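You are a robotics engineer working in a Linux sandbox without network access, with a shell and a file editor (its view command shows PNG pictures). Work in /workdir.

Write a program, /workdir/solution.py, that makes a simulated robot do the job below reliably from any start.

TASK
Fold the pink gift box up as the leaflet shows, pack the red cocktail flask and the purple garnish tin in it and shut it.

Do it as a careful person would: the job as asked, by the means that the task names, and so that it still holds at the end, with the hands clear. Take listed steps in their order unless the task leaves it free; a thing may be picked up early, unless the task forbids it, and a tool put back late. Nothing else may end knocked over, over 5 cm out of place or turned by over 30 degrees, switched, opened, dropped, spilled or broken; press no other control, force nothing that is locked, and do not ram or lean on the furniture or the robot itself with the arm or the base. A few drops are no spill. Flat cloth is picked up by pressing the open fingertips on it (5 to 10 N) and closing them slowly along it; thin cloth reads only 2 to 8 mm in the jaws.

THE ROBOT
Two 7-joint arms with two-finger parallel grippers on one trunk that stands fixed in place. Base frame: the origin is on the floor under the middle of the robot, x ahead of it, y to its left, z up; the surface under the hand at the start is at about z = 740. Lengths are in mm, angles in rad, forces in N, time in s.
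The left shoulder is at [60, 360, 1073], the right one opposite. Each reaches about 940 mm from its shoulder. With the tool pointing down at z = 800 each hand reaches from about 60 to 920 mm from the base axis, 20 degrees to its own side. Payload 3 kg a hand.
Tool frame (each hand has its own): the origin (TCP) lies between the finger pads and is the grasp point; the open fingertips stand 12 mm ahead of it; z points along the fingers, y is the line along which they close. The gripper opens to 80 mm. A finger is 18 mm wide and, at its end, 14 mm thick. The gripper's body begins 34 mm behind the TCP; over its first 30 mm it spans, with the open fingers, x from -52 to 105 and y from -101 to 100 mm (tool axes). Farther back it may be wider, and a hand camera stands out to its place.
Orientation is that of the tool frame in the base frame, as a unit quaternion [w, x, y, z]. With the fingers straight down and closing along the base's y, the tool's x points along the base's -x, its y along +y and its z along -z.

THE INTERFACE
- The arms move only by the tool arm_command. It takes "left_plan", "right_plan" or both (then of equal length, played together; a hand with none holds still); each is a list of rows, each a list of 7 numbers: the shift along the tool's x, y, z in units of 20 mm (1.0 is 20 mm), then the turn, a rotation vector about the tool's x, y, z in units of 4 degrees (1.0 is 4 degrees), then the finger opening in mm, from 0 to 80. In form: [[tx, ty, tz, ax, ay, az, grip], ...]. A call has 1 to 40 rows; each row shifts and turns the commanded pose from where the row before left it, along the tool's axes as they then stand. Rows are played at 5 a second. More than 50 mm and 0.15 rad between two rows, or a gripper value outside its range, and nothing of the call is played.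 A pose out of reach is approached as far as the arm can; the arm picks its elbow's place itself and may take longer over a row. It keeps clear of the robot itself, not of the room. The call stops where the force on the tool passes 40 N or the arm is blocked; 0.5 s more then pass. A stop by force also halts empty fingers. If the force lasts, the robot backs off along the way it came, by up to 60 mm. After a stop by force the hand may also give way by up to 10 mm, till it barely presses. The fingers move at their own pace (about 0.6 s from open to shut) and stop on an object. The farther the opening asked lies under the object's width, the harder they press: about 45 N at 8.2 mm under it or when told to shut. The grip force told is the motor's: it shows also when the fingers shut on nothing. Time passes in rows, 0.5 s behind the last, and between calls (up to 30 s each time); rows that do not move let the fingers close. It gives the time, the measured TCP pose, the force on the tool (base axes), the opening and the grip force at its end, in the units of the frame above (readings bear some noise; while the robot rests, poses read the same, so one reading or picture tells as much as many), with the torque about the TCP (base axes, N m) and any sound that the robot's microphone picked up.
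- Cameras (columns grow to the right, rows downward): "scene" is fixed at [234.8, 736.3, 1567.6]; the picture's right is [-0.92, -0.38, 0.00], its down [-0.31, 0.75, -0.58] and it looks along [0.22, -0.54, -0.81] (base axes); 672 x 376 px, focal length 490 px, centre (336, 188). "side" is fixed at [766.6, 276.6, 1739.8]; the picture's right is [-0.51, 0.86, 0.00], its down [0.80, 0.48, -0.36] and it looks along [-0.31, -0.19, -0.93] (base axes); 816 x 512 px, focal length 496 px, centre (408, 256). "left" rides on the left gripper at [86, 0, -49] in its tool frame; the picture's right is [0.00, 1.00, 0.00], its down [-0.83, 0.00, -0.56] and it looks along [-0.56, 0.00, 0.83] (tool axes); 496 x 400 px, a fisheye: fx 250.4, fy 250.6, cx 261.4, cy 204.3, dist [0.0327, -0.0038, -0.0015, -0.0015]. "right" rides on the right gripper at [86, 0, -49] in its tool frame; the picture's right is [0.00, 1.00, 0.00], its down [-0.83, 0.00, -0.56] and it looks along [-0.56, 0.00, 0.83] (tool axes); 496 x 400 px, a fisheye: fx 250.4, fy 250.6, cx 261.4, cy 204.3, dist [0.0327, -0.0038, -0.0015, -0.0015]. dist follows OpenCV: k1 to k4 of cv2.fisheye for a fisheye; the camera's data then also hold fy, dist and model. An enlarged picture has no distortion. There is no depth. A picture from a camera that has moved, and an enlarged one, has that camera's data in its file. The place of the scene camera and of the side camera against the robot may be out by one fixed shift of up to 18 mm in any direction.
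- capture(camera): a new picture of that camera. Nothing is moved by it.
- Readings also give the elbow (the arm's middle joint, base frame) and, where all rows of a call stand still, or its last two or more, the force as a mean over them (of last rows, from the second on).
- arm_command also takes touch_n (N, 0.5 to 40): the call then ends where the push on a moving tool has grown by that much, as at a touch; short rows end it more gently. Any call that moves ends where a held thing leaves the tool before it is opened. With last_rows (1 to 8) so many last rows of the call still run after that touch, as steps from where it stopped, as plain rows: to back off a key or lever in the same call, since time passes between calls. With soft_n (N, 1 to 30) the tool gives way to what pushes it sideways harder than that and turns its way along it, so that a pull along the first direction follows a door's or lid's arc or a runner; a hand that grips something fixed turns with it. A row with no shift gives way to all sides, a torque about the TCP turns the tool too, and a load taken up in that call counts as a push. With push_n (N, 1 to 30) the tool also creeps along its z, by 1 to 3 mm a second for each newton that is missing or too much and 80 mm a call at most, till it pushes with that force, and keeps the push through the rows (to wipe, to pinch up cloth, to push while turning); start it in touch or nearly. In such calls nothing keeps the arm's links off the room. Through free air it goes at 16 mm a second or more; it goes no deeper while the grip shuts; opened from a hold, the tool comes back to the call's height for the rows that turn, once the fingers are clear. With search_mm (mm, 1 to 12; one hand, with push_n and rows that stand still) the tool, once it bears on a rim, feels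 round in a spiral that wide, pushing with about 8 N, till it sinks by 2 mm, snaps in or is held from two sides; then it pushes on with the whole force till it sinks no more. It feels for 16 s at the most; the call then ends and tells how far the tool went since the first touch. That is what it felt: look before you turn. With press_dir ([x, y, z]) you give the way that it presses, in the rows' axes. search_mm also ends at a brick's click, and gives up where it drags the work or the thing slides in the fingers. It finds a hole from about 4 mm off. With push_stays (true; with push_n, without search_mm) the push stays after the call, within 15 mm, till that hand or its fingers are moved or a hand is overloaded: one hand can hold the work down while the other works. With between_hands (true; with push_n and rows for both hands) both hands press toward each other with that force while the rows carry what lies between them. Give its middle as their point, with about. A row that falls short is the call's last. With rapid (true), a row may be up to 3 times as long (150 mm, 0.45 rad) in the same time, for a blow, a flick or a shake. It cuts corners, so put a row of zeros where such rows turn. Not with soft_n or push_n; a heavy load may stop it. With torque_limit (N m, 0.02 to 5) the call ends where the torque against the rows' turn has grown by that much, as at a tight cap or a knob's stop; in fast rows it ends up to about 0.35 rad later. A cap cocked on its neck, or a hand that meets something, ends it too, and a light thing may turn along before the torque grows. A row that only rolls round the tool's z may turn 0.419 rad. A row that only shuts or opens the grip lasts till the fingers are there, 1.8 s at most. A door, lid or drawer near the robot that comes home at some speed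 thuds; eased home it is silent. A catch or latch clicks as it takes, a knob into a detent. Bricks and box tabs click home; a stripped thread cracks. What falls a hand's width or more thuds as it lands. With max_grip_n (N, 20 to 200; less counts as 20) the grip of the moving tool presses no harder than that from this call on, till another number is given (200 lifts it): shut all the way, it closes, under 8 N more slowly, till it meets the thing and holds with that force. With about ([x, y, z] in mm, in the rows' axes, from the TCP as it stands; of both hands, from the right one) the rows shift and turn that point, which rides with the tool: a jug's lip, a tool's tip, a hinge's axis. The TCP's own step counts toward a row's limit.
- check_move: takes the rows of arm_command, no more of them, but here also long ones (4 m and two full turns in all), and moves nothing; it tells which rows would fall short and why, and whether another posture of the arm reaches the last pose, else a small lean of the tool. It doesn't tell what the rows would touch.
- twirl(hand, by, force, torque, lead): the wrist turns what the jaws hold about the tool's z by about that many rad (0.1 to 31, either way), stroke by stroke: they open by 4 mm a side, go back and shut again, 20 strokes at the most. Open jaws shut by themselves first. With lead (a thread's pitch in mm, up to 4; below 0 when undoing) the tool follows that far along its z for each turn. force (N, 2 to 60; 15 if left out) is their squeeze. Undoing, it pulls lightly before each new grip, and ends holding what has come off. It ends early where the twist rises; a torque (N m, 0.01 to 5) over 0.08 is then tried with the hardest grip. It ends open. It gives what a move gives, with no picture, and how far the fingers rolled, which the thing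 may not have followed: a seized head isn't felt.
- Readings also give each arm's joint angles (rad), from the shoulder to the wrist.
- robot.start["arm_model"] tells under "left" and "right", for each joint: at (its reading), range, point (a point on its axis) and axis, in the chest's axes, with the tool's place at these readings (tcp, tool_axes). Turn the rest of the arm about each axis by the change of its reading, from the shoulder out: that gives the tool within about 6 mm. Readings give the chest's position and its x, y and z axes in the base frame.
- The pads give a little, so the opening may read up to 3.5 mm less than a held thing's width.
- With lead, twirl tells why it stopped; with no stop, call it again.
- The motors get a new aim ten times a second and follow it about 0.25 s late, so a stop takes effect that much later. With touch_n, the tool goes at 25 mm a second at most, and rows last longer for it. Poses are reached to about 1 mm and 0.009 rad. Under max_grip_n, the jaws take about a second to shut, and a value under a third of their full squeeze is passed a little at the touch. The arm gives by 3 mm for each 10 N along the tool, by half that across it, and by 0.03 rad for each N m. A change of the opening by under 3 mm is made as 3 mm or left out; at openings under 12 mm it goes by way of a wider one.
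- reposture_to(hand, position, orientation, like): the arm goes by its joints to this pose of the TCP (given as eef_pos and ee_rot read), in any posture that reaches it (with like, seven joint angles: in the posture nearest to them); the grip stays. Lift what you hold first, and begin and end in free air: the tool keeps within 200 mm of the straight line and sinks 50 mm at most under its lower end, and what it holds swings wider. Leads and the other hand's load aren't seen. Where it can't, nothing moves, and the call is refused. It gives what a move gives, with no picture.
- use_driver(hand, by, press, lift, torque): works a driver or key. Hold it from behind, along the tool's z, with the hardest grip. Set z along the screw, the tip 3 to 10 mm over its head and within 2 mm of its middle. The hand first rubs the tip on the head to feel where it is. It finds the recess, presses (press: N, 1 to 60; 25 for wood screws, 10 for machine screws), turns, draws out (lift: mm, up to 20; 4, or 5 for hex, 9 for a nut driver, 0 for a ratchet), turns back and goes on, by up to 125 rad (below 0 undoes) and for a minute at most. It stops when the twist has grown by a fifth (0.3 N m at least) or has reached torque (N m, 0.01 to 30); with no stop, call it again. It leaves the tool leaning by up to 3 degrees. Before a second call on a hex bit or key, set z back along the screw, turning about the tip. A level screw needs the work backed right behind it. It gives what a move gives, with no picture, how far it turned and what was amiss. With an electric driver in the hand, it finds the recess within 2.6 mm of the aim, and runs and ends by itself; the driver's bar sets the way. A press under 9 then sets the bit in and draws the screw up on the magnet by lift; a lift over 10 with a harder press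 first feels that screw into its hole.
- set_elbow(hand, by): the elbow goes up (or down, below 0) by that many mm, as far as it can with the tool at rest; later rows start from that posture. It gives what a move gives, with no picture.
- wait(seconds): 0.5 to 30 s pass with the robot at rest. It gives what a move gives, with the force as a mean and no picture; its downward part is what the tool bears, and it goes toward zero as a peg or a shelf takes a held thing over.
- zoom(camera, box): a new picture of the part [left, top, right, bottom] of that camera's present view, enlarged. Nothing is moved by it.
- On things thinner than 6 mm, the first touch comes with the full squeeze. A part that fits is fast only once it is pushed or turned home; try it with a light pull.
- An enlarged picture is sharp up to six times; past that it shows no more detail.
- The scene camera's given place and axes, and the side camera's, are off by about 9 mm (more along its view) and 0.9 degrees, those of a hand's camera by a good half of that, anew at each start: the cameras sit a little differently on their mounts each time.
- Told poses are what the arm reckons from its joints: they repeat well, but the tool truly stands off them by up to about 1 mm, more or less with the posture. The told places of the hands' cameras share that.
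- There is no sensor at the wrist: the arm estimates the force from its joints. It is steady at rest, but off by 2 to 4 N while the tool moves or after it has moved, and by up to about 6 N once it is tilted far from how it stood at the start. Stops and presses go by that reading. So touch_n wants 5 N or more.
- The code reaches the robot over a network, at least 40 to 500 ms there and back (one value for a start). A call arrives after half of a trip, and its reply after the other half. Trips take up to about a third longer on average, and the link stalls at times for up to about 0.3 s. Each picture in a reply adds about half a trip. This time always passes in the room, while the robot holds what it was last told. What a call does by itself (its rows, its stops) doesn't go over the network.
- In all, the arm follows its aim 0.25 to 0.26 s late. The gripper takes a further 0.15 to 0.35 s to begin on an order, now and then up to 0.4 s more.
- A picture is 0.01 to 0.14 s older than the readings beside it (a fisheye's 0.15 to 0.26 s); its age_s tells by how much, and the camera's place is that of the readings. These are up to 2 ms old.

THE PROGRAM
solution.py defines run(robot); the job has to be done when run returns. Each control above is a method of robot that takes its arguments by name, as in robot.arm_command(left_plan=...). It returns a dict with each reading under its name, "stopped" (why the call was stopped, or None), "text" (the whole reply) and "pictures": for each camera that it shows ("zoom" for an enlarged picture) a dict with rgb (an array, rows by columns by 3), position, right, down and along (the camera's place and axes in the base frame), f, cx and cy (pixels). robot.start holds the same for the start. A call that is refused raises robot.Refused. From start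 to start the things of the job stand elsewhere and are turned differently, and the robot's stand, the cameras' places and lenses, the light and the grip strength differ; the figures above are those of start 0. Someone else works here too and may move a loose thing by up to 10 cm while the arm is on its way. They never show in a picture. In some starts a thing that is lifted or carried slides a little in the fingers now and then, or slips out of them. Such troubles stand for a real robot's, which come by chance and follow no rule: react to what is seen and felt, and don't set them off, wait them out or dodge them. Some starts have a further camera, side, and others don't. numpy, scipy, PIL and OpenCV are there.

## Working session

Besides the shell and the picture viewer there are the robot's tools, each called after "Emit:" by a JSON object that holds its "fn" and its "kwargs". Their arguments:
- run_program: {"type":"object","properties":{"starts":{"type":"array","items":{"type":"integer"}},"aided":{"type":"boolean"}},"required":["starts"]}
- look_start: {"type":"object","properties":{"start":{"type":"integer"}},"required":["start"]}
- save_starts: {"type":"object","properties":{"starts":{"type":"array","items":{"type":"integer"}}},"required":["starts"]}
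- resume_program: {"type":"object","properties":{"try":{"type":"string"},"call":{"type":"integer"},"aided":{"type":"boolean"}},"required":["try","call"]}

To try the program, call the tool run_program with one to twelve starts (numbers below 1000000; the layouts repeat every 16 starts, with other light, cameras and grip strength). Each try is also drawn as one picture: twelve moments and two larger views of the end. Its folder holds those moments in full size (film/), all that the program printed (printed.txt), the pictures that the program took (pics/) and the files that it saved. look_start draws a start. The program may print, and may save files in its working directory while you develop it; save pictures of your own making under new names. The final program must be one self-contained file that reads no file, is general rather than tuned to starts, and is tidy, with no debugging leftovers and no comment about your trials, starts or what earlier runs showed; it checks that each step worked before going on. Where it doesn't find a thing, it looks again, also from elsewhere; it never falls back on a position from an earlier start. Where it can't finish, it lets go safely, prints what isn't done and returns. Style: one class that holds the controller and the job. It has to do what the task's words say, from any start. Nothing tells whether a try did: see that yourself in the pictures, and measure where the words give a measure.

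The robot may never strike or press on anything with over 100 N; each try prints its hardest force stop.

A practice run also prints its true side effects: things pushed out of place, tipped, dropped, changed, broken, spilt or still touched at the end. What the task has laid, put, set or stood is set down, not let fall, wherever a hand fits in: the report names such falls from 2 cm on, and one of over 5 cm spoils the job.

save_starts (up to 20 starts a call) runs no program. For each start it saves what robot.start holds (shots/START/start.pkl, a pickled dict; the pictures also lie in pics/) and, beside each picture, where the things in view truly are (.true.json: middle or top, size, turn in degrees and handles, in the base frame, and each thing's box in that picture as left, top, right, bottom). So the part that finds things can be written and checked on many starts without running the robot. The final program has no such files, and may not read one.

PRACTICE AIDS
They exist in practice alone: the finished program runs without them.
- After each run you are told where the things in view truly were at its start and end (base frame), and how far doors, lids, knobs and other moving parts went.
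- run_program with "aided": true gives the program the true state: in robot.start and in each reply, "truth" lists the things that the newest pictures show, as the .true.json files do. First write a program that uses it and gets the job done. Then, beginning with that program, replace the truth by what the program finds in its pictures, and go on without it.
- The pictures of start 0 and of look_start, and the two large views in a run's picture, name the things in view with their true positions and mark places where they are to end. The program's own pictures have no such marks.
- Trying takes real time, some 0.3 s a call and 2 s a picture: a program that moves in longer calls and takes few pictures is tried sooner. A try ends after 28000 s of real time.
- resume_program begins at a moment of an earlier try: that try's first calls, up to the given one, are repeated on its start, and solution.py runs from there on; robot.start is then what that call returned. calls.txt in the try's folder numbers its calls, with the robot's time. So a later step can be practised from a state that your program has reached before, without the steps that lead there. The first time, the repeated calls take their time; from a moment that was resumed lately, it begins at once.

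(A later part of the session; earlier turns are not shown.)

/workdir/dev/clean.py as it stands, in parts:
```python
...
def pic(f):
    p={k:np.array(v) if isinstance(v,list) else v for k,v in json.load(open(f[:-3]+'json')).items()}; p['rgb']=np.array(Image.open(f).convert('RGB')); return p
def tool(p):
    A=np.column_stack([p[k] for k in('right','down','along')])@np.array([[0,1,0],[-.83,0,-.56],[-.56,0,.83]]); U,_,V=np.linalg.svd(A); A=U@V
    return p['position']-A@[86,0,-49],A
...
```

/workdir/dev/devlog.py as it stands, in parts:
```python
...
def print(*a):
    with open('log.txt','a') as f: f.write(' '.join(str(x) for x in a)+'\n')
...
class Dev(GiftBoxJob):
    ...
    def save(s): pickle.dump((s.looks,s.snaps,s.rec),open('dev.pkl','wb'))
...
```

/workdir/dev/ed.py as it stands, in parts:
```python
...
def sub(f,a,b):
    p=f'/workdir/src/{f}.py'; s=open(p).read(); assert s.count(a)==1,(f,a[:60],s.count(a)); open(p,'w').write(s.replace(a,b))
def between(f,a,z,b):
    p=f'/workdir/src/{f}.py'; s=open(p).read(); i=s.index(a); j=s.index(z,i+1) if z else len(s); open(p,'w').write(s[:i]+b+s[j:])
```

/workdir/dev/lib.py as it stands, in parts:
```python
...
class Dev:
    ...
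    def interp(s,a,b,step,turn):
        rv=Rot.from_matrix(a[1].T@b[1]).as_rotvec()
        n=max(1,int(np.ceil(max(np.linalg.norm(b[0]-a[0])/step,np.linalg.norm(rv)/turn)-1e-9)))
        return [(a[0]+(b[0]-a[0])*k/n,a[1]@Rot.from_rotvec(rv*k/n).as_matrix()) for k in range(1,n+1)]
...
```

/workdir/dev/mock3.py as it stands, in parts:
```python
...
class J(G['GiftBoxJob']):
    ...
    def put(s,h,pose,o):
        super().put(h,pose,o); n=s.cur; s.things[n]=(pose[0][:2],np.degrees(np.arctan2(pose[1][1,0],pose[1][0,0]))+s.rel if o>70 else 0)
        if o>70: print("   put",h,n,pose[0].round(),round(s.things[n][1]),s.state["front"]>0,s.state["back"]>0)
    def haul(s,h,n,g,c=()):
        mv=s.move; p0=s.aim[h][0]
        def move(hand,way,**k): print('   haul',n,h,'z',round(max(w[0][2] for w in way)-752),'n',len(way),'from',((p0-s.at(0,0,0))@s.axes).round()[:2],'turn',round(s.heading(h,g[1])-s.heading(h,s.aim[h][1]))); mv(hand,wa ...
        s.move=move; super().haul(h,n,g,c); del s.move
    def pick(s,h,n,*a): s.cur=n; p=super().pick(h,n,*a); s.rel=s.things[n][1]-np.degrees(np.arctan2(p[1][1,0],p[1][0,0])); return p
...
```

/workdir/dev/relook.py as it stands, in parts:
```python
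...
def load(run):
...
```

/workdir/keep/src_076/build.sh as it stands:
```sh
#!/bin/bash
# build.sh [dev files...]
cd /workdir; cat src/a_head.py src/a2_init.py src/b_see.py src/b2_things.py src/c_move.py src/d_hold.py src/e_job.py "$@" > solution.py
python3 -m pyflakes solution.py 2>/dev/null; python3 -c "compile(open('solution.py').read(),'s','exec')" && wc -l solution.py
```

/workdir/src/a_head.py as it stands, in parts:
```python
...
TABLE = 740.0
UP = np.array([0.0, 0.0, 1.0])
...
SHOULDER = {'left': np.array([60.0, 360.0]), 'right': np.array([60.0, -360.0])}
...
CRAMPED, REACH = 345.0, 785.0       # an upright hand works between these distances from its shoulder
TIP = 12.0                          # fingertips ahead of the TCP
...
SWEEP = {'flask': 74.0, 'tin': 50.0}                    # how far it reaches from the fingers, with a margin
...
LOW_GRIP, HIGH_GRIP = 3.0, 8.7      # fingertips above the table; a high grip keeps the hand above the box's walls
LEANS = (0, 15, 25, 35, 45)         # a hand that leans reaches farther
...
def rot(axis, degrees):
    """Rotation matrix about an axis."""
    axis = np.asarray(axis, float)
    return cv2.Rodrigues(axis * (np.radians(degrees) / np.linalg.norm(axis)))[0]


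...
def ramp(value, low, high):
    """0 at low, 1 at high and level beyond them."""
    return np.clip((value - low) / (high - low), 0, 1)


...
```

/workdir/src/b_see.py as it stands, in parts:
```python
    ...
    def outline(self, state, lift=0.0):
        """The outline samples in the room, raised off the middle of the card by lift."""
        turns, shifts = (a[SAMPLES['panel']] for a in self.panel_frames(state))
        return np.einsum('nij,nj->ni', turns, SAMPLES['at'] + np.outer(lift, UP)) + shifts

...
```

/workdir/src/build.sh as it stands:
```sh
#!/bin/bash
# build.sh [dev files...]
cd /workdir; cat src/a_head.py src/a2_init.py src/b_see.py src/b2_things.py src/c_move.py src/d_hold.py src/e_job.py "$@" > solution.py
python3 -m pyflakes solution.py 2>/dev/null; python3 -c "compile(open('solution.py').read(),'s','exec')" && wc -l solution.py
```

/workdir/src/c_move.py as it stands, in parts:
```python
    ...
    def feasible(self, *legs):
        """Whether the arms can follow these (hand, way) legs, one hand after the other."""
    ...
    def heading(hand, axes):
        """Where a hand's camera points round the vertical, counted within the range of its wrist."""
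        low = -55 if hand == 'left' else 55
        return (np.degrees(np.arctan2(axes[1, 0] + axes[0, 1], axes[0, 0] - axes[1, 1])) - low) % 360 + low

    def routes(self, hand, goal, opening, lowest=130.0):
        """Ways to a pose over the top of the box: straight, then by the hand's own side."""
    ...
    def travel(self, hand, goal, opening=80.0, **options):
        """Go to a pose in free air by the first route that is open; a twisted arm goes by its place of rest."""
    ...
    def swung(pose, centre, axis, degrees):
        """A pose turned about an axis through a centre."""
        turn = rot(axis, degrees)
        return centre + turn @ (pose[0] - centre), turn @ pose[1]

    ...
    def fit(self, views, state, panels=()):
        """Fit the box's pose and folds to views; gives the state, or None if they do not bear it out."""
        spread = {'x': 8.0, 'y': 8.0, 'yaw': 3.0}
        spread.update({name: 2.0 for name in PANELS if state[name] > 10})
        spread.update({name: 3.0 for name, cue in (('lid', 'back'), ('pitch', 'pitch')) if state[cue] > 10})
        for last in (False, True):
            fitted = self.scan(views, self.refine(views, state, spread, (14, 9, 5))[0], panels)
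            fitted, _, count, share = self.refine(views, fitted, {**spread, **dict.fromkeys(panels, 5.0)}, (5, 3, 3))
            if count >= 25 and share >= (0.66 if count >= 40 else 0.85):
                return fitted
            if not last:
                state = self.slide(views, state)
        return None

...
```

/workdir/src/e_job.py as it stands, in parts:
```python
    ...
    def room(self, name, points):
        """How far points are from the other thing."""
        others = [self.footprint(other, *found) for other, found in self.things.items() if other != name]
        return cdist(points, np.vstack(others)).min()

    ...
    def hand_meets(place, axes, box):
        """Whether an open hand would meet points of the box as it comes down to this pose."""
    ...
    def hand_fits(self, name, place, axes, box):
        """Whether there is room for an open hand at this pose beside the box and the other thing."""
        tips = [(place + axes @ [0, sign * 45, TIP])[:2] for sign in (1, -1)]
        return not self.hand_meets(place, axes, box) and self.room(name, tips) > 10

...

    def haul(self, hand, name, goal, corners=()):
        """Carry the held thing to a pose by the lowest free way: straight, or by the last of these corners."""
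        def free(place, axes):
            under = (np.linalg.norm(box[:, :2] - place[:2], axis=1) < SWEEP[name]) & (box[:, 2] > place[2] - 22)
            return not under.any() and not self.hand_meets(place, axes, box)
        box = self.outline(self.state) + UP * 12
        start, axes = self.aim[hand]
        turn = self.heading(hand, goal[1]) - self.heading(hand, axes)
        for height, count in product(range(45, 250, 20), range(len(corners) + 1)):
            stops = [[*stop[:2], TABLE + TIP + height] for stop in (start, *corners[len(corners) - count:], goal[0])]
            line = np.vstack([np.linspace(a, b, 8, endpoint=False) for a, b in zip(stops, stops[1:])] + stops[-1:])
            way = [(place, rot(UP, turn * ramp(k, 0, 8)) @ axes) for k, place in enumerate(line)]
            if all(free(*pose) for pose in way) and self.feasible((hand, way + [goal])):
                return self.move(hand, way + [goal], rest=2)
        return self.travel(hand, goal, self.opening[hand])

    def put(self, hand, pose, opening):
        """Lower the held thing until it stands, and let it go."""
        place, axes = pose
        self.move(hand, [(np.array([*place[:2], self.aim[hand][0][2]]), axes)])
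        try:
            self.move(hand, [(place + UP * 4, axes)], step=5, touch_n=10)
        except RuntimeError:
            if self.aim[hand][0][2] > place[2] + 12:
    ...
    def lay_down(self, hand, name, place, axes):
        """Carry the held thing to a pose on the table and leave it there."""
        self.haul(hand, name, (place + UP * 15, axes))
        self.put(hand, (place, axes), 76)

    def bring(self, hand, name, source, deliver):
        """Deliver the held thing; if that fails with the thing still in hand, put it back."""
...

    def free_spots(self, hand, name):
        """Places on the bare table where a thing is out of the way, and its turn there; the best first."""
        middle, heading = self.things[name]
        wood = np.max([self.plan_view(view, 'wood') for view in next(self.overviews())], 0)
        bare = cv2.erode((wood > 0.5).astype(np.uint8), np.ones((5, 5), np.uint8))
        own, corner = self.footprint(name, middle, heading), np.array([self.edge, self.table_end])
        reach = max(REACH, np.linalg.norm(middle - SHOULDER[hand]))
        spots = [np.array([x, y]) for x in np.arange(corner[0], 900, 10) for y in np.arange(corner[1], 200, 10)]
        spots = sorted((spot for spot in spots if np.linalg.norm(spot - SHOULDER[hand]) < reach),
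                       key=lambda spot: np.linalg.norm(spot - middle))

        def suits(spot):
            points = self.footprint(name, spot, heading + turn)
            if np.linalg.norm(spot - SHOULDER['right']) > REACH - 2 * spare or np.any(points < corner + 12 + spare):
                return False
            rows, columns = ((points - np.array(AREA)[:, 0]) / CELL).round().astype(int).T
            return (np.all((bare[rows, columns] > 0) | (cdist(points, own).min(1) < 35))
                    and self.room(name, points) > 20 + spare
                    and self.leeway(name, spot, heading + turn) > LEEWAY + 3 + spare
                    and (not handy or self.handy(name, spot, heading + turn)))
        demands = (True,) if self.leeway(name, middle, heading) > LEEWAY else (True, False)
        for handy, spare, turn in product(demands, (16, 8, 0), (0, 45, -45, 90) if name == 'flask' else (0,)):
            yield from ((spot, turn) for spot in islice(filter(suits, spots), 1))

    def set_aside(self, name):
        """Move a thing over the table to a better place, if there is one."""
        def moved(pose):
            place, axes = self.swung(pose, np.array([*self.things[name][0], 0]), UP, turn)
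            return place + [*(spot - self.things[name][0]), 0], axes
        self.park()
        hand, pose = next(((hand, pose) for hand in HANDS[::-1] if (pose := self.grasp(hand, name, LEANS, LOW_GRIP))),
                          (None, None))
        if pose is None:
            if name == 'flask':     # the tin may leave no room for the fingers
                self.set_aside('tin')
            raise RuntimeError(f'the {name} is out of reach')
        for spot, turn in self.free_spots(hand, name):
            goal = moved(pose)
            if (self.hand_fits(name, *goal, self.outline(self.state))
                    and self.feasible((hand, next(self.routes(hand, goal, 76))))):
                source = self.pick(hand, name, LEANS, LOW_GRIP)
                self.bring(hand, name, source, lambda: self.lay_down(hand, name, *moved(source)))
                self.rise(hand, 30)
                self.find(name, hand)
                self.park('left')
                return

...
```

```bash
cd /workdir && cat dev/devlog.py | head -70; cat dev/snap.py; ls -d runs/*/dev.pkl | wc -l; ls -d runs/*/dev.pkl | tail -5
```

```text
# ---------------------------------------------------------------- development wrapper
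import pickle, base64, traceback, time
np.set_printoptions(precision=1, suppress=True, linewidth=220)
def print(*a):
    with open('log.txt','a') as f: f.write(' '.join(str(x) for x in a)+'\n')
TN={'front':'front wall','rim':'wall top','inner':'inner wall','back':'back wall','lid':'lid','flap':'lid flap'}
for _s,_w in ((1,'right'),(-1,'left')):
    TN.update({part('side',_s):f'{_w} side',part('wing',_s):f'{_w} lid wing',part('front ear',_s):f'{_w} front ear',part('back ear',_s):f'{_w} back ear'})
PIV={'pink gift box':((0,0),[]),'left side':((0,-76.5),[]),'right side':((0,76.5),[]),'front wall':((81.5,0),[]),'back wall':((-81.5,0),[]),
 'lid':((-134.5,0),['back wall']),'lid flap':((-287.5,0),['back wall','lid']),'wall top':((134.5,0),['front wall']),'inner wall':((141.3,0),['front wall','wall top'])}
SNAP=None; FROM=0; UPTO=99; TRACE=False
KEEP=('elbows','home','aim','opening','holder','pinching','clicks','cast','state','edge','table_end','station','things')
def short(n): return ''.join(w[0] for w in n.rstrip('+-').split())+(n[-1] if n[-1] in '+-' else n[1])
class Dev(GiftBoxJob):
    def __init__(s,robot):
        s.n=0; s.T={}; s.fresh=set(); s.looks=[]; s.snaps={}; s.pics={}; s.stage=0; s.rec=[]
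        super().__init__(robot)
        if SNAP:
            d=pickle.loads(base64.b64decode(SNAP)); s.n=d.pop('n'); s.__dict__.update(d); s.state.setdefault('tipped',0.0); s.state.setdefault('pitch',0.0)
    def call(s,control,**k):
        s.n+=1; r=super().call(control,**k); t=r.get('truth')
        if t:
            if isinstance(t,dict): t=t['things']
            t={x['name'].replace('pink gift box ',''):x for x in t}; s.T.update(t); s.fresh=set(t)
        if control=='check_move':
            s.why=[v for q,v in r.items() if 'short' in q]
            if s.why: print('     check',str(s.why)[:170])
        elif control!='capture':
            s.rec.append(dict(n=s.n,control=control,who='/'.join(f.name for f in traceback.extract_stack() if f.name not in ('call','play','move','<lambda>','step','fold_step','run','_f','<module>'))[-60:],hands=[h for h in HANDS if h+'_plan' in k or k.get('hand')==h],r={q:v for q,v in r.items() if q not in ('pictures','truth','text')},aim=dict(s.aim),state=dict(s.state),truth=s.true_state(),ttext=s.true_text(),things={q:s.T[q] for q in s.fresh if 'flask' in q or 'tin' in q}))
            for l in r['text'].split('\n'):
                if not l.startswith(('clock','left_','right_','chest','left joints','right joints','stops so far','hardest')): print(f'  NOTE #{s.n} {traceback.extract_stack()[-4].name}/{traceback.extract_stack()[-5].name}:',l[:200])
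            if TRACE and s.station is not None:
                B=s.axes.T; print(f'      #{s.n}',*[f"{h[0]}{B@(s.pose(h)[0]-s.at(0,0,0))} F{B@s.force(h)} g{s.width(h):.1f}" for h in HANDS if h+'_plan' in k],s.true_text())
        return r
    def capture(s,hand):
        v=super().capture(hand); v['n']=s.n; return v
    def true_state(s):
        if 'pink gift box' not in s.T: return None
        A=[];Q=[]; b=s.T['pink gift box']
        for n,(p,par) in PIV.items():
            if n in s.fresh and all(q in s.fresh and abs(s.T[q]['now'])<3 for q in par): A.append(p); Q.append(s.T[n].get('pivot',s.T[n]['centre'])[:2])
        if len(A)<3: c,yaw=b['centre'][:2],b['yaw']-90
        else:
            A,Q=np.array(A,float),np.array(Q,float); a,q=A-A.mean(0),Q-Q.mean(0)
            yaw=np.degrees(np.arctan2((a[:,0]*q[:,1]-a[:,1]*q[:,0]).sum(),(a*q).sum())); c=Q.mean(0)-rot(UP,yaw)[:2,:2]@A.mean(0)
        return {'x':c[0],'y':c[1],'yaw':yaw%360,**{n:s.T[t]['now'] for n,t in TN.items() if t in s.fresh}}
    def true_text(s):
        t=s.true_state()
        return '' if not t else f"T({t['x']:.0f},{t['y']:.0f},{t['yaw']:.0f}) "+' '.join(f'{short(n)}{t[n]:.0f}' for n in TN if abs(t.get(n,0))>3)
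    def refine(s,*a,**k):
        r=super().refine(*a,**k); s.q=r[2:]; return r
    def fit(s,views,state,panels=()):
        r=super().fit(views,state,panels); t=s.true_state(); st=traceback.extract_stack()
        who=[f.name for f in st if f.name not in ('fit','observe','look','approach')][-1]
        s.looks.append(dict(n=[(v['n'],v['hand']) for v in views],prior=dict(state),panels=panels,result=r and dict(r),truth=t,cast=dict(s.cast),who=who))
        o=f"[{s.reading['clock']:.0f}] #{s.n} {who} {views[0]['hand'][0]} n{s.q[0]} {s.q[1]:.2f}"
        if r is None: o+=' FAILED '+s.true_text()
        else:
            o+=f" ({r['x']:.0f},{r['y']:.0f},{r['yaw']:.0f})"
            if t: o+=f" e{np.array([r['x']-t['x'],r['y']-t['y'],(r['yaw']-t['yaw']+180)%360-180])}"
            if r['pitch']: o+=f" PITCH{r['pitch']:.1f}"
            o+=' '+' '.join(f"{short(n)}{r[n]:.0f}"+(f"/{t[n]:.0f}" if t and n in t else '') for n in TN if n in panels or (t and n in t and abs(t[n]-r[n])>6))
        print(o); return r
    def find_thing(s,views,name):
        r=super().find_thing(views,name); t=s.T.get({'flask':'red cocktail flask','tin':'purple garnish tin'}[name])
        print(f"[{s.reading['clock']:.0f}] #{s.n} {name}",r and (r[0]+(9.5*unit(r[1]) if name=='flask' else 0),round(r[1])),t and (t['centre'],t['yaw']+90,t['tilt'])); return r
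    def step(s,what,action,done=None,panels=(),tries=4):
        if done is None or not done():
# snap.py RUN [n] [UPTO] : list snaps, or build solution.py that goes on from snap n; prints the call number for resume_program
import sys,pickle,glob,base64,subprocess,re
d=glob.glob(f'/workdir/runs/{sys.argv[1]}*')[0]; looks,snaps,rec=pickle.load(open(d+'/dev.pkl','rb'))
if len(sys.argv)<3:
    for n,(st,what,_) in snaps.items(): print(n,st,what,[round(r['r']['clock'],1) for r in rec if r['n']<=n][-1:])
    sys.exit()
n=int(sys.argv[2]); st,what,b=snaps[n]
open('/tmp/snap.py','w').write(f"SNAP={base64.b64encode(b)!r}; FROM={st}; UPTO={sys.argv[3] if len(sys.argv)>3 else 99}\n")
subprocess.run(['/workdir/src/build.sh','dev/devlog.py','/tmp/snap.py'])
t=[r['r']['clock'] for r in rec if r['n']<=n][-1]; print(d,what,'last move at',t)
L=open(d+'/calls.txt').read().splitlines()
for l in L:
    m=re.findall(r'[\d.]+',l)
    if len(m)>1 and t-0.5<float(m[1])<t+4: print(l[:100])
100
runs/075_start91/dev.pkl
runs/075_start97/dev.pkl
runs/075_start98/dev.pkl
runs/077_start111/dev.pkl
runs/077_start112/dev.pkl
```

```bash
cd /workdir && sed -n 70,110p dev/devlog.py; grep -H -E " n[23][0-9] 0\.[0-8]" runs/0[3-7]*/log.txt | grep -E " n(2[5-9]|3[0-9]) " | cut -c6-190 | tail -40; echo; grep -h -E "pinch_side" runs/0[5-7]*/log.txt | grep -oE " [lr] n[0-9]+ [01]\.[0-9]+" | awk '{n=substr($2,2)+0; b=(n<25?"<25":n<40?"25-39":n<60?"40-59":">=60"); c[$1" "b]++; if(!(($1" "b) in m)||$3<m[$1" "b]) m[$1" "b]=$3} END{for(k in c) print k,c[k],m[k]}' | sort
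```

```text
        if done is None or not done():
            s.snaps[s.n]=(s.stage,what,pickle.dumps({'n':s.n,**{k:getattr(s,k) for k in KEEP}})); print(f'== #{s.n} {what}'); s.save()
        return super().step(what,action,done,panels,tries)
    def choose_station(s):
        super().choose_station(); t=s.true_state(); r=s.state
        print('edge',s.edge,s.table_end,'station',s.station,'pose',np.array([r[k] for k in POSE]),t and np.array([r[k]-t[k] for k in POSE]),'mount',np.array([r[k] for k in MOUNT]))
    def save(s): pickle.dump((s.looks,s.snaps,s.rec),open('dev.pkl','wb'))
for _i,_n in enumerate(('prepare','fold_sides','fold_ears','fold_front','fold_back','pack_things','shut_box')):
    def _f(s,_i=_i,_n=_n):
        if FROM<=_i<=UPTO: s.stage=_i; getattr(GiftBoxJob,_n)(s)
    setattr(Dev,_n,_f)
def run(robot):
    d=Dev(robot)
    try: d.run()
    except Exception: print(traceback.format_exc())
    print('END',d.reading['clock'],d.true_text()); d.save()
047_start44/log.txt:[985] #572 clamp r n39 0.65 FAILED T(454,152,90) ri90 in89 li46 fl98 s+90 w+87 fe+90 be+86 s-89 w-90 be-82
064_start64/log.txt:[575] #369 press l n30 0.45 FAILED T(441,154,92) ri89 in90 li76 s+90 be+80 s-89 fe-90 be-83
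064_start64/log.txt:[598] #385 press l n26 0.44 FAILED T(441,154,92) ri89 in90 li76 s+90 be+80 s-89 fe-90 be-83
065_start64/log.txt:[586] #355 pinch_side l n31 0.44 FAILED T(434,148,97) fr90 ri82 in98 ba32 s+90 w+92 be+85 s-90 be-85
065_start64/log.txt:[607] #372 pinch_side r n37 0.46 FAILED T(434,148,97) fr90 ri82 in98 ba32 s+90 w+92 fe+90 be+85 s-90 be-85
065_start64/log.txt:[657] #410 pinch_side r n30 0.30 FAILED T(434,148,97) fr90 ri82 in98 ba32 s+90 w+92 be+85 s-90 be-85
070_start91/log.txt:[622] #368 press l n37 0.58 FAILED T(504,146,89) ri82 in97 ba38 s+90 be+87 s-89 fe-90 be-85
070_start91/log.txt:[649] #385 press l n30 0.51 FAILED T(504,146,89) ri82 in97 ba38 s+90 be+87 s-89 fe-90 be-85
070_start95/log.txt:[706] #400 rock r n39 0.28 FAILED T(600,155,90) fr90 ri80 in100 ba38 li4 s+90 fe+90 be+86 s-89 be-84
070_start95/log.txt:[813] #473 rock r n37 0.27 FAILED T(598,154,90) fr90 ri80 in100 ba37 li4 s+90 fe+90 be+86 s-89 be-84
073_start87/log.txt:[831] #498 pinch_side l n39 0.89 (616,161,89) e[ 1.2  1.8 -0.1] 

l 25-39 3 0.44
l 40-59 9 0.80
l >=60 253 0.74
r 25-39 2 0.30
r 40-59 1 0.72
r <25 1 0.20
r >=60 295 0.79
```

```bash
cd /workdir && grep -H "left the tool" runs/07[4-8]*/printed.txt runs/0[3-7]*/log.txt | grep -v "NOTE" | grep -E "pack|room" | cut -c6-150; python3 - <<'E'
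import pickle,glob,numpy as np
for f in sorted(glob.glob('/workdir/runs/*/dev.pkl')):
    try: looks,snaps,rec=pickle.load(open(f,'rb'))
    except Exception: continue
    for i,r in enumerate(rec):
        st=r['r'].get('stopped')
        if st and 'left the tool' in st and any(k in r.get('who','') for k in('haul','pick','put','deliver','lay_down')):
            h=r['hands'][0]
            print(f.split('/')[-2],r['n'],r['who'][-40:],st[:18],np.round(rec[i-1]['r'][h+'_eef_pos']),np.round(r['r'][h+'_eef_pos']),round(r['r']['clock']-rec[i-1]['r']['clock'],1))
E
```

```text
074_start100/printed.txt:pack the flask: stopped in row 1 (right hand): the held thing left the tool; the commanded pose is now the measured one
074_start104/printed.txt:pack the flask: stopped in row 2 (right hand): the held thing left the tool; the commanded pose is now the measured one
074_start106/printed.txt:pack the flask: stopped in row 1 (right hand): the held thing left the tool; the commanded pose is now the measured one
074_start107/printed.txt:pack the tin: stopped in row 17 (right hand): the held thing left the tool; the commanded pose is now the measured one
074_start96/printed.txt:make room: stopped in row 1 (right hand): the held thing left the tool; the commanded pose is now the measured one
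078_start125/printed.txt:pack the tin: stopped in row 17 (right hand): the held thing left the tool; the commanded pose is now the measured one
078_start127/printed.txt:make room: stopped in row 4 (right hand): the held thing left the tool; the commanded pose is now the measured one
078_start128/printed.txt:make room: stopped in row 8 (right hand): the held thing left the tool; the commanded pose is now the measured one
078_start131/printed.txt:pack the tin: stopped in row 4 (right hand): the held thing left the tool; the commanded pose is now the measured one
045_start41/log.txt:Stopped: stopped in row 16 (left hand): the held thing left the tool; the commanded pose is now the measured one. Not done: t
050_start40/log.txt:pack the tin: stopped in row 11 (right hand): the held thing left the tool; the commanded pose is now the measured one
051_start47/log.txt:make room: stopped in row 5 (right hand): the held thing left the tool; the commanded pose is now the measured one
066_start64/log.txt:pack the flask: stopped in row 2 (right hand): the held thing left the tool; the commanded pose is now the measured one
066_start64/log.txt:pack the flask: stopped in row 1 (right hand): the held thing left the tool; the commanded pose is now the measured one
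068_start45/log.txt:pack the flask: stopped in row 4 (right hand): the held thing left the tool; the commanded pose is now the measured one
070_start92/log.txt:pack the tin: stopped in row 5 (right hand): the held thing left the tool; the commanded pose is now the measured one
070_start92/log.txt:pack the tin: stopped in row 4 (right hand): the held thing left the tool; the commanded pose is now the measured one
073_start92/log.txt:pack the tin: stopped in row 2 (right hand): the held thing left the tool; the commanded pose is now the measured one
075_start82/log.txt:make room: stopped in row 2 (right hand): the held thing left the tool; the commanded pose is now the measured one
050_start40 507 de/pack_things/pack/bring/deliver/travel stopped in row 11  [ 796. -181.  776.] [653. -28. 972.] 3.2
051_start47 43 /make_room/set_aside/bring/lay_down/haul stopped in row 5 ( [ 835. -225.  771.] [ 821. -225.  798.] 1.3
066_start64 526 _as_main/_run_code/pack_things/pack/pick stopped in row 2 ( [ 661. -136.  761.] [ 661. -136.  775.] 1.2
066_start64 554 code/pack_things/pack/bring/deliver/haul stopped in row 1 ( [ 659. -136.  776.] [ 659. -137.  786.] 0.8
068_start45 493 code/pack_things/pack/bring/deliver/haul stopped in row 4 ( [ 569. -248.  776.] [ 569. -248.  884.] 1.4
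070_start92 530 code/pack_things/pack/bring/deliver/haul stopped in row 5 ( [ 440. -265.  775.] [ 443. -263.  897.] 2.0
070_start92 557 code/pack_things/pack/bring/deliver/haul stopped in row 4 ( [ 445. -284.  775.] [ 444. -285.  876.] 1.8
073_start92 544 _as_main/_run_code/pack_things/pack/pick stopped in row 2 ( [ 440. -264.  760.] [ 440. -264.  776.] 1.4
075_start82 43 un_code/prepare/make_room/set_aside/pick stopped in row 2 ( [ 447. -121.  755.] [ 447. -121.  770.] 1.3
```

```bash
cd /workdir && cat dev/mall.sh; sed -n 1,80p dev/mock3.py | cut -c1-220
```

```text
#!/bin/bash
cd /workdir; python3 dev/mock3.py 0 1 2 3 4 5 6 7 > /tmp/m1.txt 2>&1 &  python3 dev/mock3.py 8 9 10 11 12 13 14 15 > /tmp/m2.txt 2>&1; wait; cat /tmp/m1.txt /tmp/m2.txt | grep -v 'hand-hand.*short 0\|^The box is folded\|r7$'
# kinematic stand-in with joints and arm-arm clearance:  mock3.py [-v] starts...
import sys,pickle,json,traceback,numpy as np
sys.path.insert(0,'/workdir/dev')
from arm import *
G={}; exec(open('/workdir/solution.py').read(),G); G['print']=print
V='-v' in sys.argv
np.set_printoptions(precision=2,suppress=True,linewidth=200)
H=('left','right')
EDGE={0:(360,-280),1:(410,-280),2:(410,-325),3:(460,-225),4:(510,-425),5:(460,-430),6:(410,-280),7:(510,-230),8:(410,-280),9:(460,-370),10:(460,-330),11:(410,-425),12:(360,-425),13:(360,-330),14:(460,-425),15:(510,-430)}
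def truth(s):
    import glob; T={}
    for f in glob.glob(f'/workdir/shots/{s}/pics/*.true.json'):
        t=json.load(open(f)); T.update({x['name']:x for x in (t['things'] if isinstance(t,dict) else t)})
    return T
class R:
    class Refused(Exception): pass
    def __init__(m,s):
        m.start=pickle.load(open(f'/workdir/shots/{s}/start.pkl','rb')); m.s=dict(m.start); m.s['text']=''; m.s['stopped']=None; m.n=0
        m.q={h:track(h,m.s[h+'_joint angles'],*m.pose(h))[0] for h in H}; m.log=[]; m.sync()
    def pose(m,h):
        q=m.s[h+'_ee_rot']; return np.array(m.s[h+'_eef_pos']),Rot.from_quat([*q[1:],q[0]]).as_matrix()
    def sync(m):
        for h in H: m.s[h+'_joint angles']=list(m.q[h]); m.s[h+'_elbow']=list(fk(h,m.q[h])[2][3])
    def follow(m,plans):
        q=dict(m.q); X={h:m.pose(h) for h in H}; worst=(999,'',''); short=0; lim=(9,'')
        for i in range(max(len(p) for p in plans.values())):
            for h,p in plans.items():
                r=p[i]
                if not any(r[:6]): continue
                x,M=X[h]; n=int(max(np.linalg.norm(r[:3])*20/30,np.linalg.norm(r[3:6])*4/6))+1; d=M@np.array(r[:3])*20/n; Q=Rot.from_rotvec(np.radians(np.array(r[3:6])*4)/n).as_matrix()
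                for _ in range(n): x=x+d; M=M@Q; q[h],e=track(h,q[h],x,M)
                X[h]=x,M; short=max(short,e); g=np.minimum(q[h]-RG[:,0],RG[:,1]-q[h]); lim=min(lim,(round(g.min(),2),f'{h[0]}{g.argmin()+1}'))
            if np.linalg.norm(X['left'][0]-X['right'][0])<420 and any(any(p[i][:6]) for p in plans.values()): worst=min(worst,clear(q['left'],q['right'],*[m.s[h+'_gripper_width'] for h in H]))
        return q,X,worst,short,lim
    def note(m,worst,short,lim):
        st=[f.name for f in traceback.extract_stack() if f.filename=='<string>']; k=max([i for i,n in enumerate(st) if n=='step'] or [0])
        m.log.append(('/'.join(n for n in st[k+1:] if n not in('<lambda>','play','call','move')),worst,short,lim,[round(swivel(h,m.q[h])) for h in H]))
    def arm_command(m,left_plan=None,right_plan=None,**k):
        m.s=dict(m.s); m.n+=1; plans={h:p for h,p in zip(H,(left_plan,right_plan)) if p}
        for p in plans.values():
            assert 1<=len(p)<=40,len(p); json.dumps(p)
            for r in p: assert np.linalg.norm(r[:3])*20<=50 and np.radians(np.linalg.norm(r[3:6])*4)<=.15 and 0<=r[6]<=80,r
        m.q,X,*res=m.follow(plans); m.note(*res)
        for h,p in plans.items():
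            r=p[-1]; q=Rot.from_matrix(X[h][1]).as_quat(); m.s[h+'_eef_pos']=list(X[h][0]); m.s[h+'_ee_rot']=[q[3],*q[:3]]; m.s[h+'_gripper_width']={0:2.6,40:51}.get(r[6],r[6])
            m.s[h+'_ft_force']=[0,0,25*(abs(np.linalg.norm(p[0][:3])*20-1.1)<.12)]
        m.s['clock']+=len(left_plan or right_plan)*.2+.8; m.s['text']='heard: click'; m.sync()
        return m.s
    def reposture_to(m,hand,position,orientation,like):
        json.dumps([position,orientation,like]); m.s=dict(m.s); m.s[hand+'_eef_pos']=position; m.s[hand+'_ee_rot']=orientation; m.n+=1
        q,e=track(hand,like,*m.pose(hand)); assert e<3,e; q0=m.q[hand]; worst=(999,'',''); dev=0
        for t in np.linspace(0,1,6):
            m.q={**m.q,hand:q0+(q-q0)*t}; worst=min(worst,clear(m.q['left'],m.q['right'])); dev=max(dev,np.linalg.norm(fk(hand,m.q[hand])[0]-position))
        m.note(worst,0,(9,'')); m.dev.append(round(dev)); m.sync(); m.s['clock']+=1.5; return m.s
    dev=[]
    def set_elbow(m,hand,by):
        m.n+=1; q=m.q[hand]; p,M,P,_=fk(hand,q); z=P[3][2]+by; sw=swivel(hand,q)
        while fk(hand,q)[2][3][2]>z and sw<100: sw+=4; q=ik(hand,(p,M),sw,q)[0]
        m.q[hand]=q; m.sync(); return m.s
    def check_move(m,**k):
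        assert all(1<=len(p)<=40 for p in k.values()) and len({len(p) for p in k.values()})==1; json.dumps(k); m.n+=1
        _,_,worst,short,lim=m.follow({h[:-5]:p for h,p in k.items()})
        if short>3 or worst[0]<-8:
            if V: print('   check',traceback.extract_stack()[-5].name,worst,round(short),lim)
            return {'short':1,'text':''}
        return {'text':''}
    def wait(m,seconds): m.s['clock']+=seconds; return m.s
    def capture(m,camera): m.n+=1; return {**m.s,'pictures':m.start['pictures']}
class J(G['GiftBoxJob']):
    def survey(s):
        T=truth(s.no); b=T['pink gift box']; s.state.update(x=b['centre'][0],y=b['centre'][1],yaw=(b['yaw']-90)%360); s.edge,s.table_end=EDGE[s.no%16]
        f=T['red cocktail flask']; t=T.get('purple garnish tin',{'centre':[865,46]})
        s.things={'flask':(np.array(f['centre'][:2])-9.5*G['unit'](f['yaw']+90),f['yaw']+90),'tin':(np.array(t['centre'][:2],float),0)}
        next(s.overviews()); list(s.calibration_views())
    def choose_station(s):
        super().choose_station(); s.lee={n:s.leeway(n,*s.things[n]) for n in s.things}
    def make_view(s,h,p): return None
    def plan_view(s,*a): return np.ones((180,310))
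    def observe(s,h,*p):
        s.robot.n+=1
```

```bash
cd /workdir && cat > /tmp/m2.py <<'E'
import glob,os,sys
from PIL import Image,ImageDraw
sys.path.insert(0,'/workdir/dev')
from clean import *
rows=[]
for run in ('074_start107','078_start125'):
    d='/workdir/runs/'+run
    caps=[int(l.split()[0]) for l in open(d+'/calls.txt') if l.strip().endswith('capture')]
    files=[f for f in sorted(glob.glob(d+'/pics/*.png'),key=lambda f:int(os.path.basename(f).split('_')[0])) if not os.path.basename(f).startswith('000')]
    # the low looks of the right hand at a thing on the table
    low=[i for i,f in enumerate(files) if f.endswith('right.png') and abs(tool(pic(f))[0][2]-790.7)<3 and tool(pic(f))[1][2,2]<-.99]
    print(run,len(files),low,[caps[i] for i in low])
    i=low[-2]
    rows.append([(caps[k],files[k]) for k in (i,i+1,i+2,low[-1],low[-1]+2)])
W=Image.new('RGB',(5*372,600))
for r,row in enumerate(rows):
  for i,(c,f) in enumerate(row):
    im=Image.open(f).convert('RGB').resize((372,300)); ImageDraw.Draw(im).text((4,4),f'{c} {os.path.basename(f)}',fill='yellow'); W.paste(im,(i*372,r*300))
W.save('/tmp/m2.png')
E
python3 /tmp/m2.py
```

```text
074_start107 101 [79, 84, 92] [537, 559, 591]
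078_start125 103 [81, 86, 94] [491, 513, 545]
```

View /tmp/m2.png

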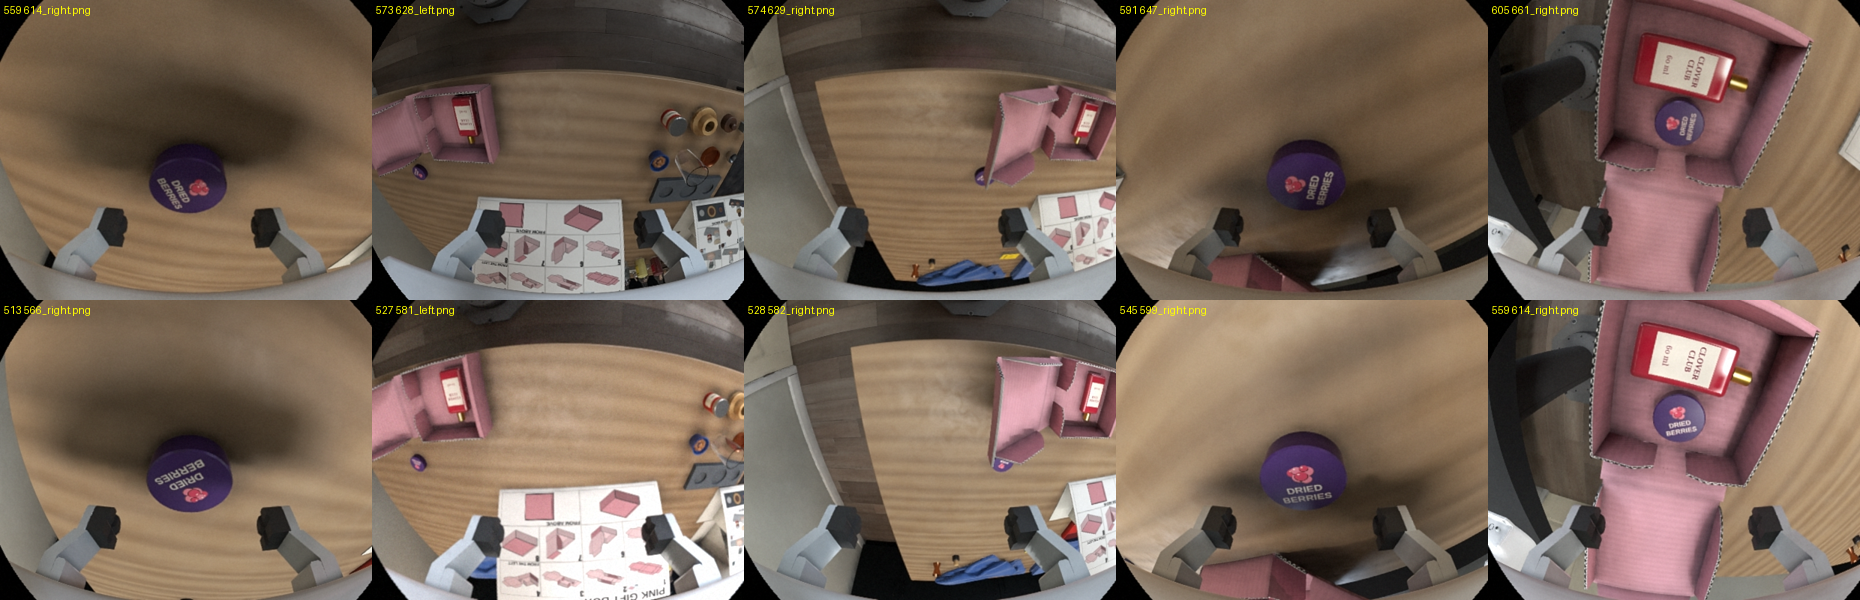

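```bash
cd /workdir && sed -n 80,140p dev/mock3.py | cut -c1-220; cat dev/ed.py; python3 - <<'E'
import json,glob
for s in (3,11):
    T={}
    for f in glob.glob(f'/workdir/shots/{s}/pics/*.true.json'):
        t=json.load(open(f)); T.update({x['name']:x for x in (t['things'] if isinstance(t,dict) else t)})
    print(s,[(n,{k:v for k,v in x.items() if k in('centre','top','size','yaw')}) for n,x in T.items() if 'gift box ' not in n])
E
```

```text
        s.robot.n+=1
        for n in p:
            if 'wing' in n and s.state[n]>0: s.state[n]=92
            if n=='back' and s.state['flap']>0 and s.state[n]==44 and not s.state['tipped'] and not hasattr(s,'sag'): s.state[n]=s.sag=26
        return 0
    def find(s,n,h=0): return 0
    def fit(s,v,st,p=()): return st
    def find_box(s,*p): s.park()
    def put(s,h,pose,o):
        super().put(h,pose,o); n=s.cur; s.things[n]=(pose[0][:2],np.degrees(np.arctan2(pose[1][1,0],pose[1][0,0]))+s.rel if o>70 else 0)
        if o>70: print("   put",h,n,pose[0].round(),round(s.things[n][1]),s.state["front"]>0,s.state["back"]>0)
    def haul(s,h,n,g,c=()):
        mv=s.move; p0=s.aim[h][0]
        def move(hand,way,**k): print('   haul',n,h,'z',round(max(w[0][2] for w in way)-752),'n',len(way),'from',((p0-s.at(0,0,0))@s.axes).round()[:2],'turn',round(s.heading(h,g[1])-s.heading(h,s.aim[h][1]))); mv(hand,wa
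        s.move=move; super().haul(h,n,g,c); del s.move
    def pick(s,h,n,*a): s.cur=n; p=super().pick(h,n,*a); s.rel=s.things[n][1]-np.degrees(np.arctan2(p[1][1,0],p[1][0,0])); return p
if __name__=='__main__':
  for st in [a for a in sys.argv[1:] if a!='-v']:
    r=R(st); j=J(r); j.no=int(st); j.run(); print("START",st,{n:round(j.lee[n]) for n in j.lee},'calls',r.n,'time',round(r.s['clock']),j.station,'reposture',r.dev if V else (len(r.dev),max(r.dev or [0]))); R.dev=[]
    last=None; out=[]
    for name,w,short,lim,sw in r.log:
        top=name.split('/')[0]
        if not out or out[-1][0]!=top: out.append([top,(999,),0,(9,''),None,''])
        o=out[-1]
        if w<o[1]: o[1]=w; o[4]=sw; o[5]=name[len(top):]
        o[2]=max(o[2],short); o[3]=min(o[3],lim)
    for top,w,short,lim,sw,sub in out:
        if V or w[0]<18 or short>2 or lim[0]<.03: print(f'  {top+sub:44} {w[0]:4.0f} {"-".join(w[1:]):14} sw{sw} short {short:.0f} lim {lim[0]} {lim[1]}')
# from ed import sub, between : exact edits in src/
def sub(f,a,b):
    p=f'/workdir/src/{f}.py'; s=open(p).read(); assert s.count(a)==1,(f,a[:60],s.count(a)); open(p,'w').write(s.replace(a,b))
def between(f,a,z,b):
    p=f'/workdir/src/{f}.py'; s=open(p).read(); i=s.index(a); j=s.index(z,i+1) if z else len(s); open(p,'w').write(s[:i]+b+s[j:])
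3 [('pink gift box', {'centre': [649.0, 300.0, 741.0], 'size': [153.0, 163.0, 3.0], 'yaw': 17.0}), ('red cocktail flask', {'centre': [631.0, -22.0, 749.0], 'size': [52.0, 110.0, 18.0], 'yaw': 77.0}), ('purple garnish tin', {'centre': [865.0, 46.0, 748.0], 'size': [52.0, 52.0, 17.0], 'yaw': 150.0})]
11 [('pink gift box', {'centre': [550.0, 108.0, 741.0], 'size': [153.0, 163.0, 3.0], 'yaw': -167.0}), ('red cocktail flask', {'centre': [515.0, -356.0, 749.0], 'size': [52.0, 110.0, 18.0], 'yaw': -43.0}), ('purple garnish tin', {'centre': [734.0, -229.0, 748.0], 'size': [52.0, 52.0, 17.0], 'yaw': 35.0}), ('leaflet', {'centre': [845.0, 341.0, 873.0], 'size': [420.0, 193.0, 265.0], 'yaw': -90.0})]
```

```bash
cd /workdir
python3 - <<'E'
import sys; sys.path.insert(0,'/workdir/dev')
from ed import *
sub('c_move',"if count >= 25 and share >= (0.66 if count >= 40 else 0.85):","if count >= 25 and share >= np.interp(count, (25, 40), (0.8, 0.66)):")
between('e_job',"    def haul(","    def put(",'''    def haul(self, hand, name, goal, corners=()):
        """Carry the held thing to a pose as low as the box allows: straight, or by the last of these corners."""
        def free(place, axes):
            under = (np.linalg.norm(box[:, :2] - place[:2], axis=1) < SWEEP[name]) & (box[:, 2] > place[2] - 22)
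            return not under.any() and not self.hand_meets(place, axes, box)

        def way_by(stops):
            stops = [[*stop[:2], TABLE + TIP] for stop in (start, *stops, goal[0])]
            line = np.vstack([np.linspace(a, b, 8, endpoint=False) for a, b in zip(stops, stops[1:])] + stops[-1:])
            level = [(place, rot(UP, turn * ramp(k, 0, 8)) @ axes) for k, place in enumerate(line)]
            needed = [next(h for h in count(LOW_CARRY, 20) if free(place + UP * h, turned)) for place, turned in level]
            heights = np.maximum.accumulate(needed + [0])[1:]       # it rises a step before it has to
            return [(place + UP * height, turned) for (place, turned), height in zip(level, heights)]
        box = self.outline(self.state) + UP * 12
        start, axes = self.aim[hand]
        turn = self.heading(hand, goal[1]) - self.heading(hand, axes)
        ways = [way_by(corners[first:]) for first in range(len(corners), -1, -1)]
        for way in sorted(ways, key=lambda way: way[-1][0][2]):
            if self.feasible((hand, way + [goal])):
                return self.move(hand, way + [goal], rest=2)
        return self.travel(hand, goal, self.opening[hand])

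''')
between('e_job',"    def free_spots(","        middle, heading = self.things[name]\n        wood",'''    def moved(self, name, pose, spot, turn):
        """Where a hand that takes a thing in this pose ends, once it has turned it and brought it to a spot."""
        middle = self.things[name][0]
        place, axes = self.swung(pose, np.array([*middle, 0]), UP, turn)
        return place + [*(spot - middle), 0], axes

    def free_spots(self, hand, name, pose):
        """Places on the bare table where a hand can leave a thing out of the way, and its turn; the best first."""
''')
sub('e_job',"        reach = max(REACH, np.linalg.norm(middle - SHOULDER[hand]))\n","        box, reach = self.outline(self.state), max(REACH, np.linalg.norm(middle - SHOULDER[hand]))\n")
sub('e_job',"""                    and self.room(name, points) > 20 + spare
""","""                    and self.room(name, points) > 20 + spare
                    and self.hand_fits(name, *self.moved(name, pose, spot, turn), box)
""")
sub('e_job',"""        def moved(pose):
            place, axes = self.swung(pose, np.array([*self.things[name][0], 0]), UP, turn)
            return place + [*(spot - self.things[name][0]), 0], axes
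""","")
sub('e_job',"""        for spot, turn in self.free_spots(hand, name):
            goal = moved(pose)
            if (self.hand_fits(name, *goal, self.outline(self.state))
                    and self.feasible((hand, next(self.routes(hand, goal, 76))))):
                source = self.pick(hand, name, LEANS, LOW_GRIP)
                self.bring(hand, name, source, lambda: self.lay_down(hand, name, *moved(source)))
""","""        for spot, turn in self.free_spots(hand, name, pose):
            if self.feasible((hand, next(self.routes(hand, self.moved(name, pose, spot, turn), 76)))):
                source = self.pick(hand, name, LEANS, LOW_GRIP)
                goal = self.moved(name, source, spot, turn)
                self.bring(hand, name, source, lambda: self.lay_down(hand, name, *goal))
""")
E
sed -n 1,14p src/a_head.py; sed -n 44,53p src/a_head.py; grep -n "\bcount\b" src/*.py | cut -c1-140; grep -n "def haul" -A3 dev/mock3.py
```

```text
"""Fold the pink gift box, pack the flask and the tin, and shut the lid.

Box axes: u runs from the lid end to the front, v across it, z up; the origin
is the middle of the base, on the table. Lengths are in mm, angles in degrees.
"""
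from contextlib import contextmanager, nullcontext, suppress
from itertools import islice, product

import cv2
import numpy as np
from scipy.spatial.distance import cdist
from scipy.spatial.transform import Rotation

TABLE = 740.0
MOUNT = {(hand, k): 6.0 if k < 3 else 0.6 for hand in HANDS for k in range(6)}   # how far a camera may be out

THINGS = {'flask': (52.0, 90.0), 'tin': (52.0, 52.0)}   # width and length of the body
SWEEP = {'flask': 74.0, 'tin': 50.0}                    # how far it reaches from the fingers, with a margin
THING_HEIGHT = 18.0
LOW_GRIP, HIGH_GRIP = 3.0, 8.7      # fingertips above the table; a high grip keeps the hand above the box's walls
LEANS = (0, 15, 25, 35, 45)         # a hand that leans reaches farther
LEEWAY = 28.0                       # what the fingers need beside the card
CAP = 19.0                          # of the flask, beyond its body

src/a_head.py:134:            count = int(round(length / spacing))
src/a_head.py:136:            rows += [[*(start + step * (j + 0.5) / count), *along, *out, index, kind] for j in range(count)]
src/c_move.py:11:            self.clicks += sum(line.count('click') for line in reply['text'].splitlines() if line.startswith('heard'))
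src/c_move.py:40:            count = max(1, int(np.ceil(max(np.linalg.norm(goal - place) / step, np.linalg.norm(spin) / turn))))
src/c_move.py:41:            for left in range(count)[::-1]:
src/c_move.py:42:                lag = gradual * 4 * int((before - opening) * left / count / 4)
src/c_move.py:43:                rows.append([*(axes.T @ (goal - place) / count / 20), *(np.degrees(spin) / count / 4), opening + lag])
src/c_move.py:44:                axes = axes @ Rotation.from_rotvec(spin / count).as_matrix()
src/c_move.py:263:            fitted, _, count, share = self.refine(views, fitted, {**spread, **dict.fromkeys(panels, 5.0)}, (5, 3, 3))
src/c_move.py:264:            if count >= 25 and share >= np.interp(count, (25, 40), (0.8, 0.66)):
src/e_job.py:117:            needed = [next(h for h in count(LOW_CARRY, 20) if free(place + UP * h, turned)) for place, turned in level]
91:    def haul(s,h,n,g,c=()):
92-        mv=s.move; p0=s.aim[h][0]
93-        def move(hand,way,**k): print('   haul',n,h,'z',round(max(w[0][2] for w in way)-752),'n',len(way),'from',((p0-s.at(0,0,0))@s.axes).round()[:2],'turn',round(s.heading(h,g[1])-s.heading(h,s.aim[h][1]))); mv(hand,way,**k)
94-        s.move=move; super().haul(h,n,g,c); del s.move
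```

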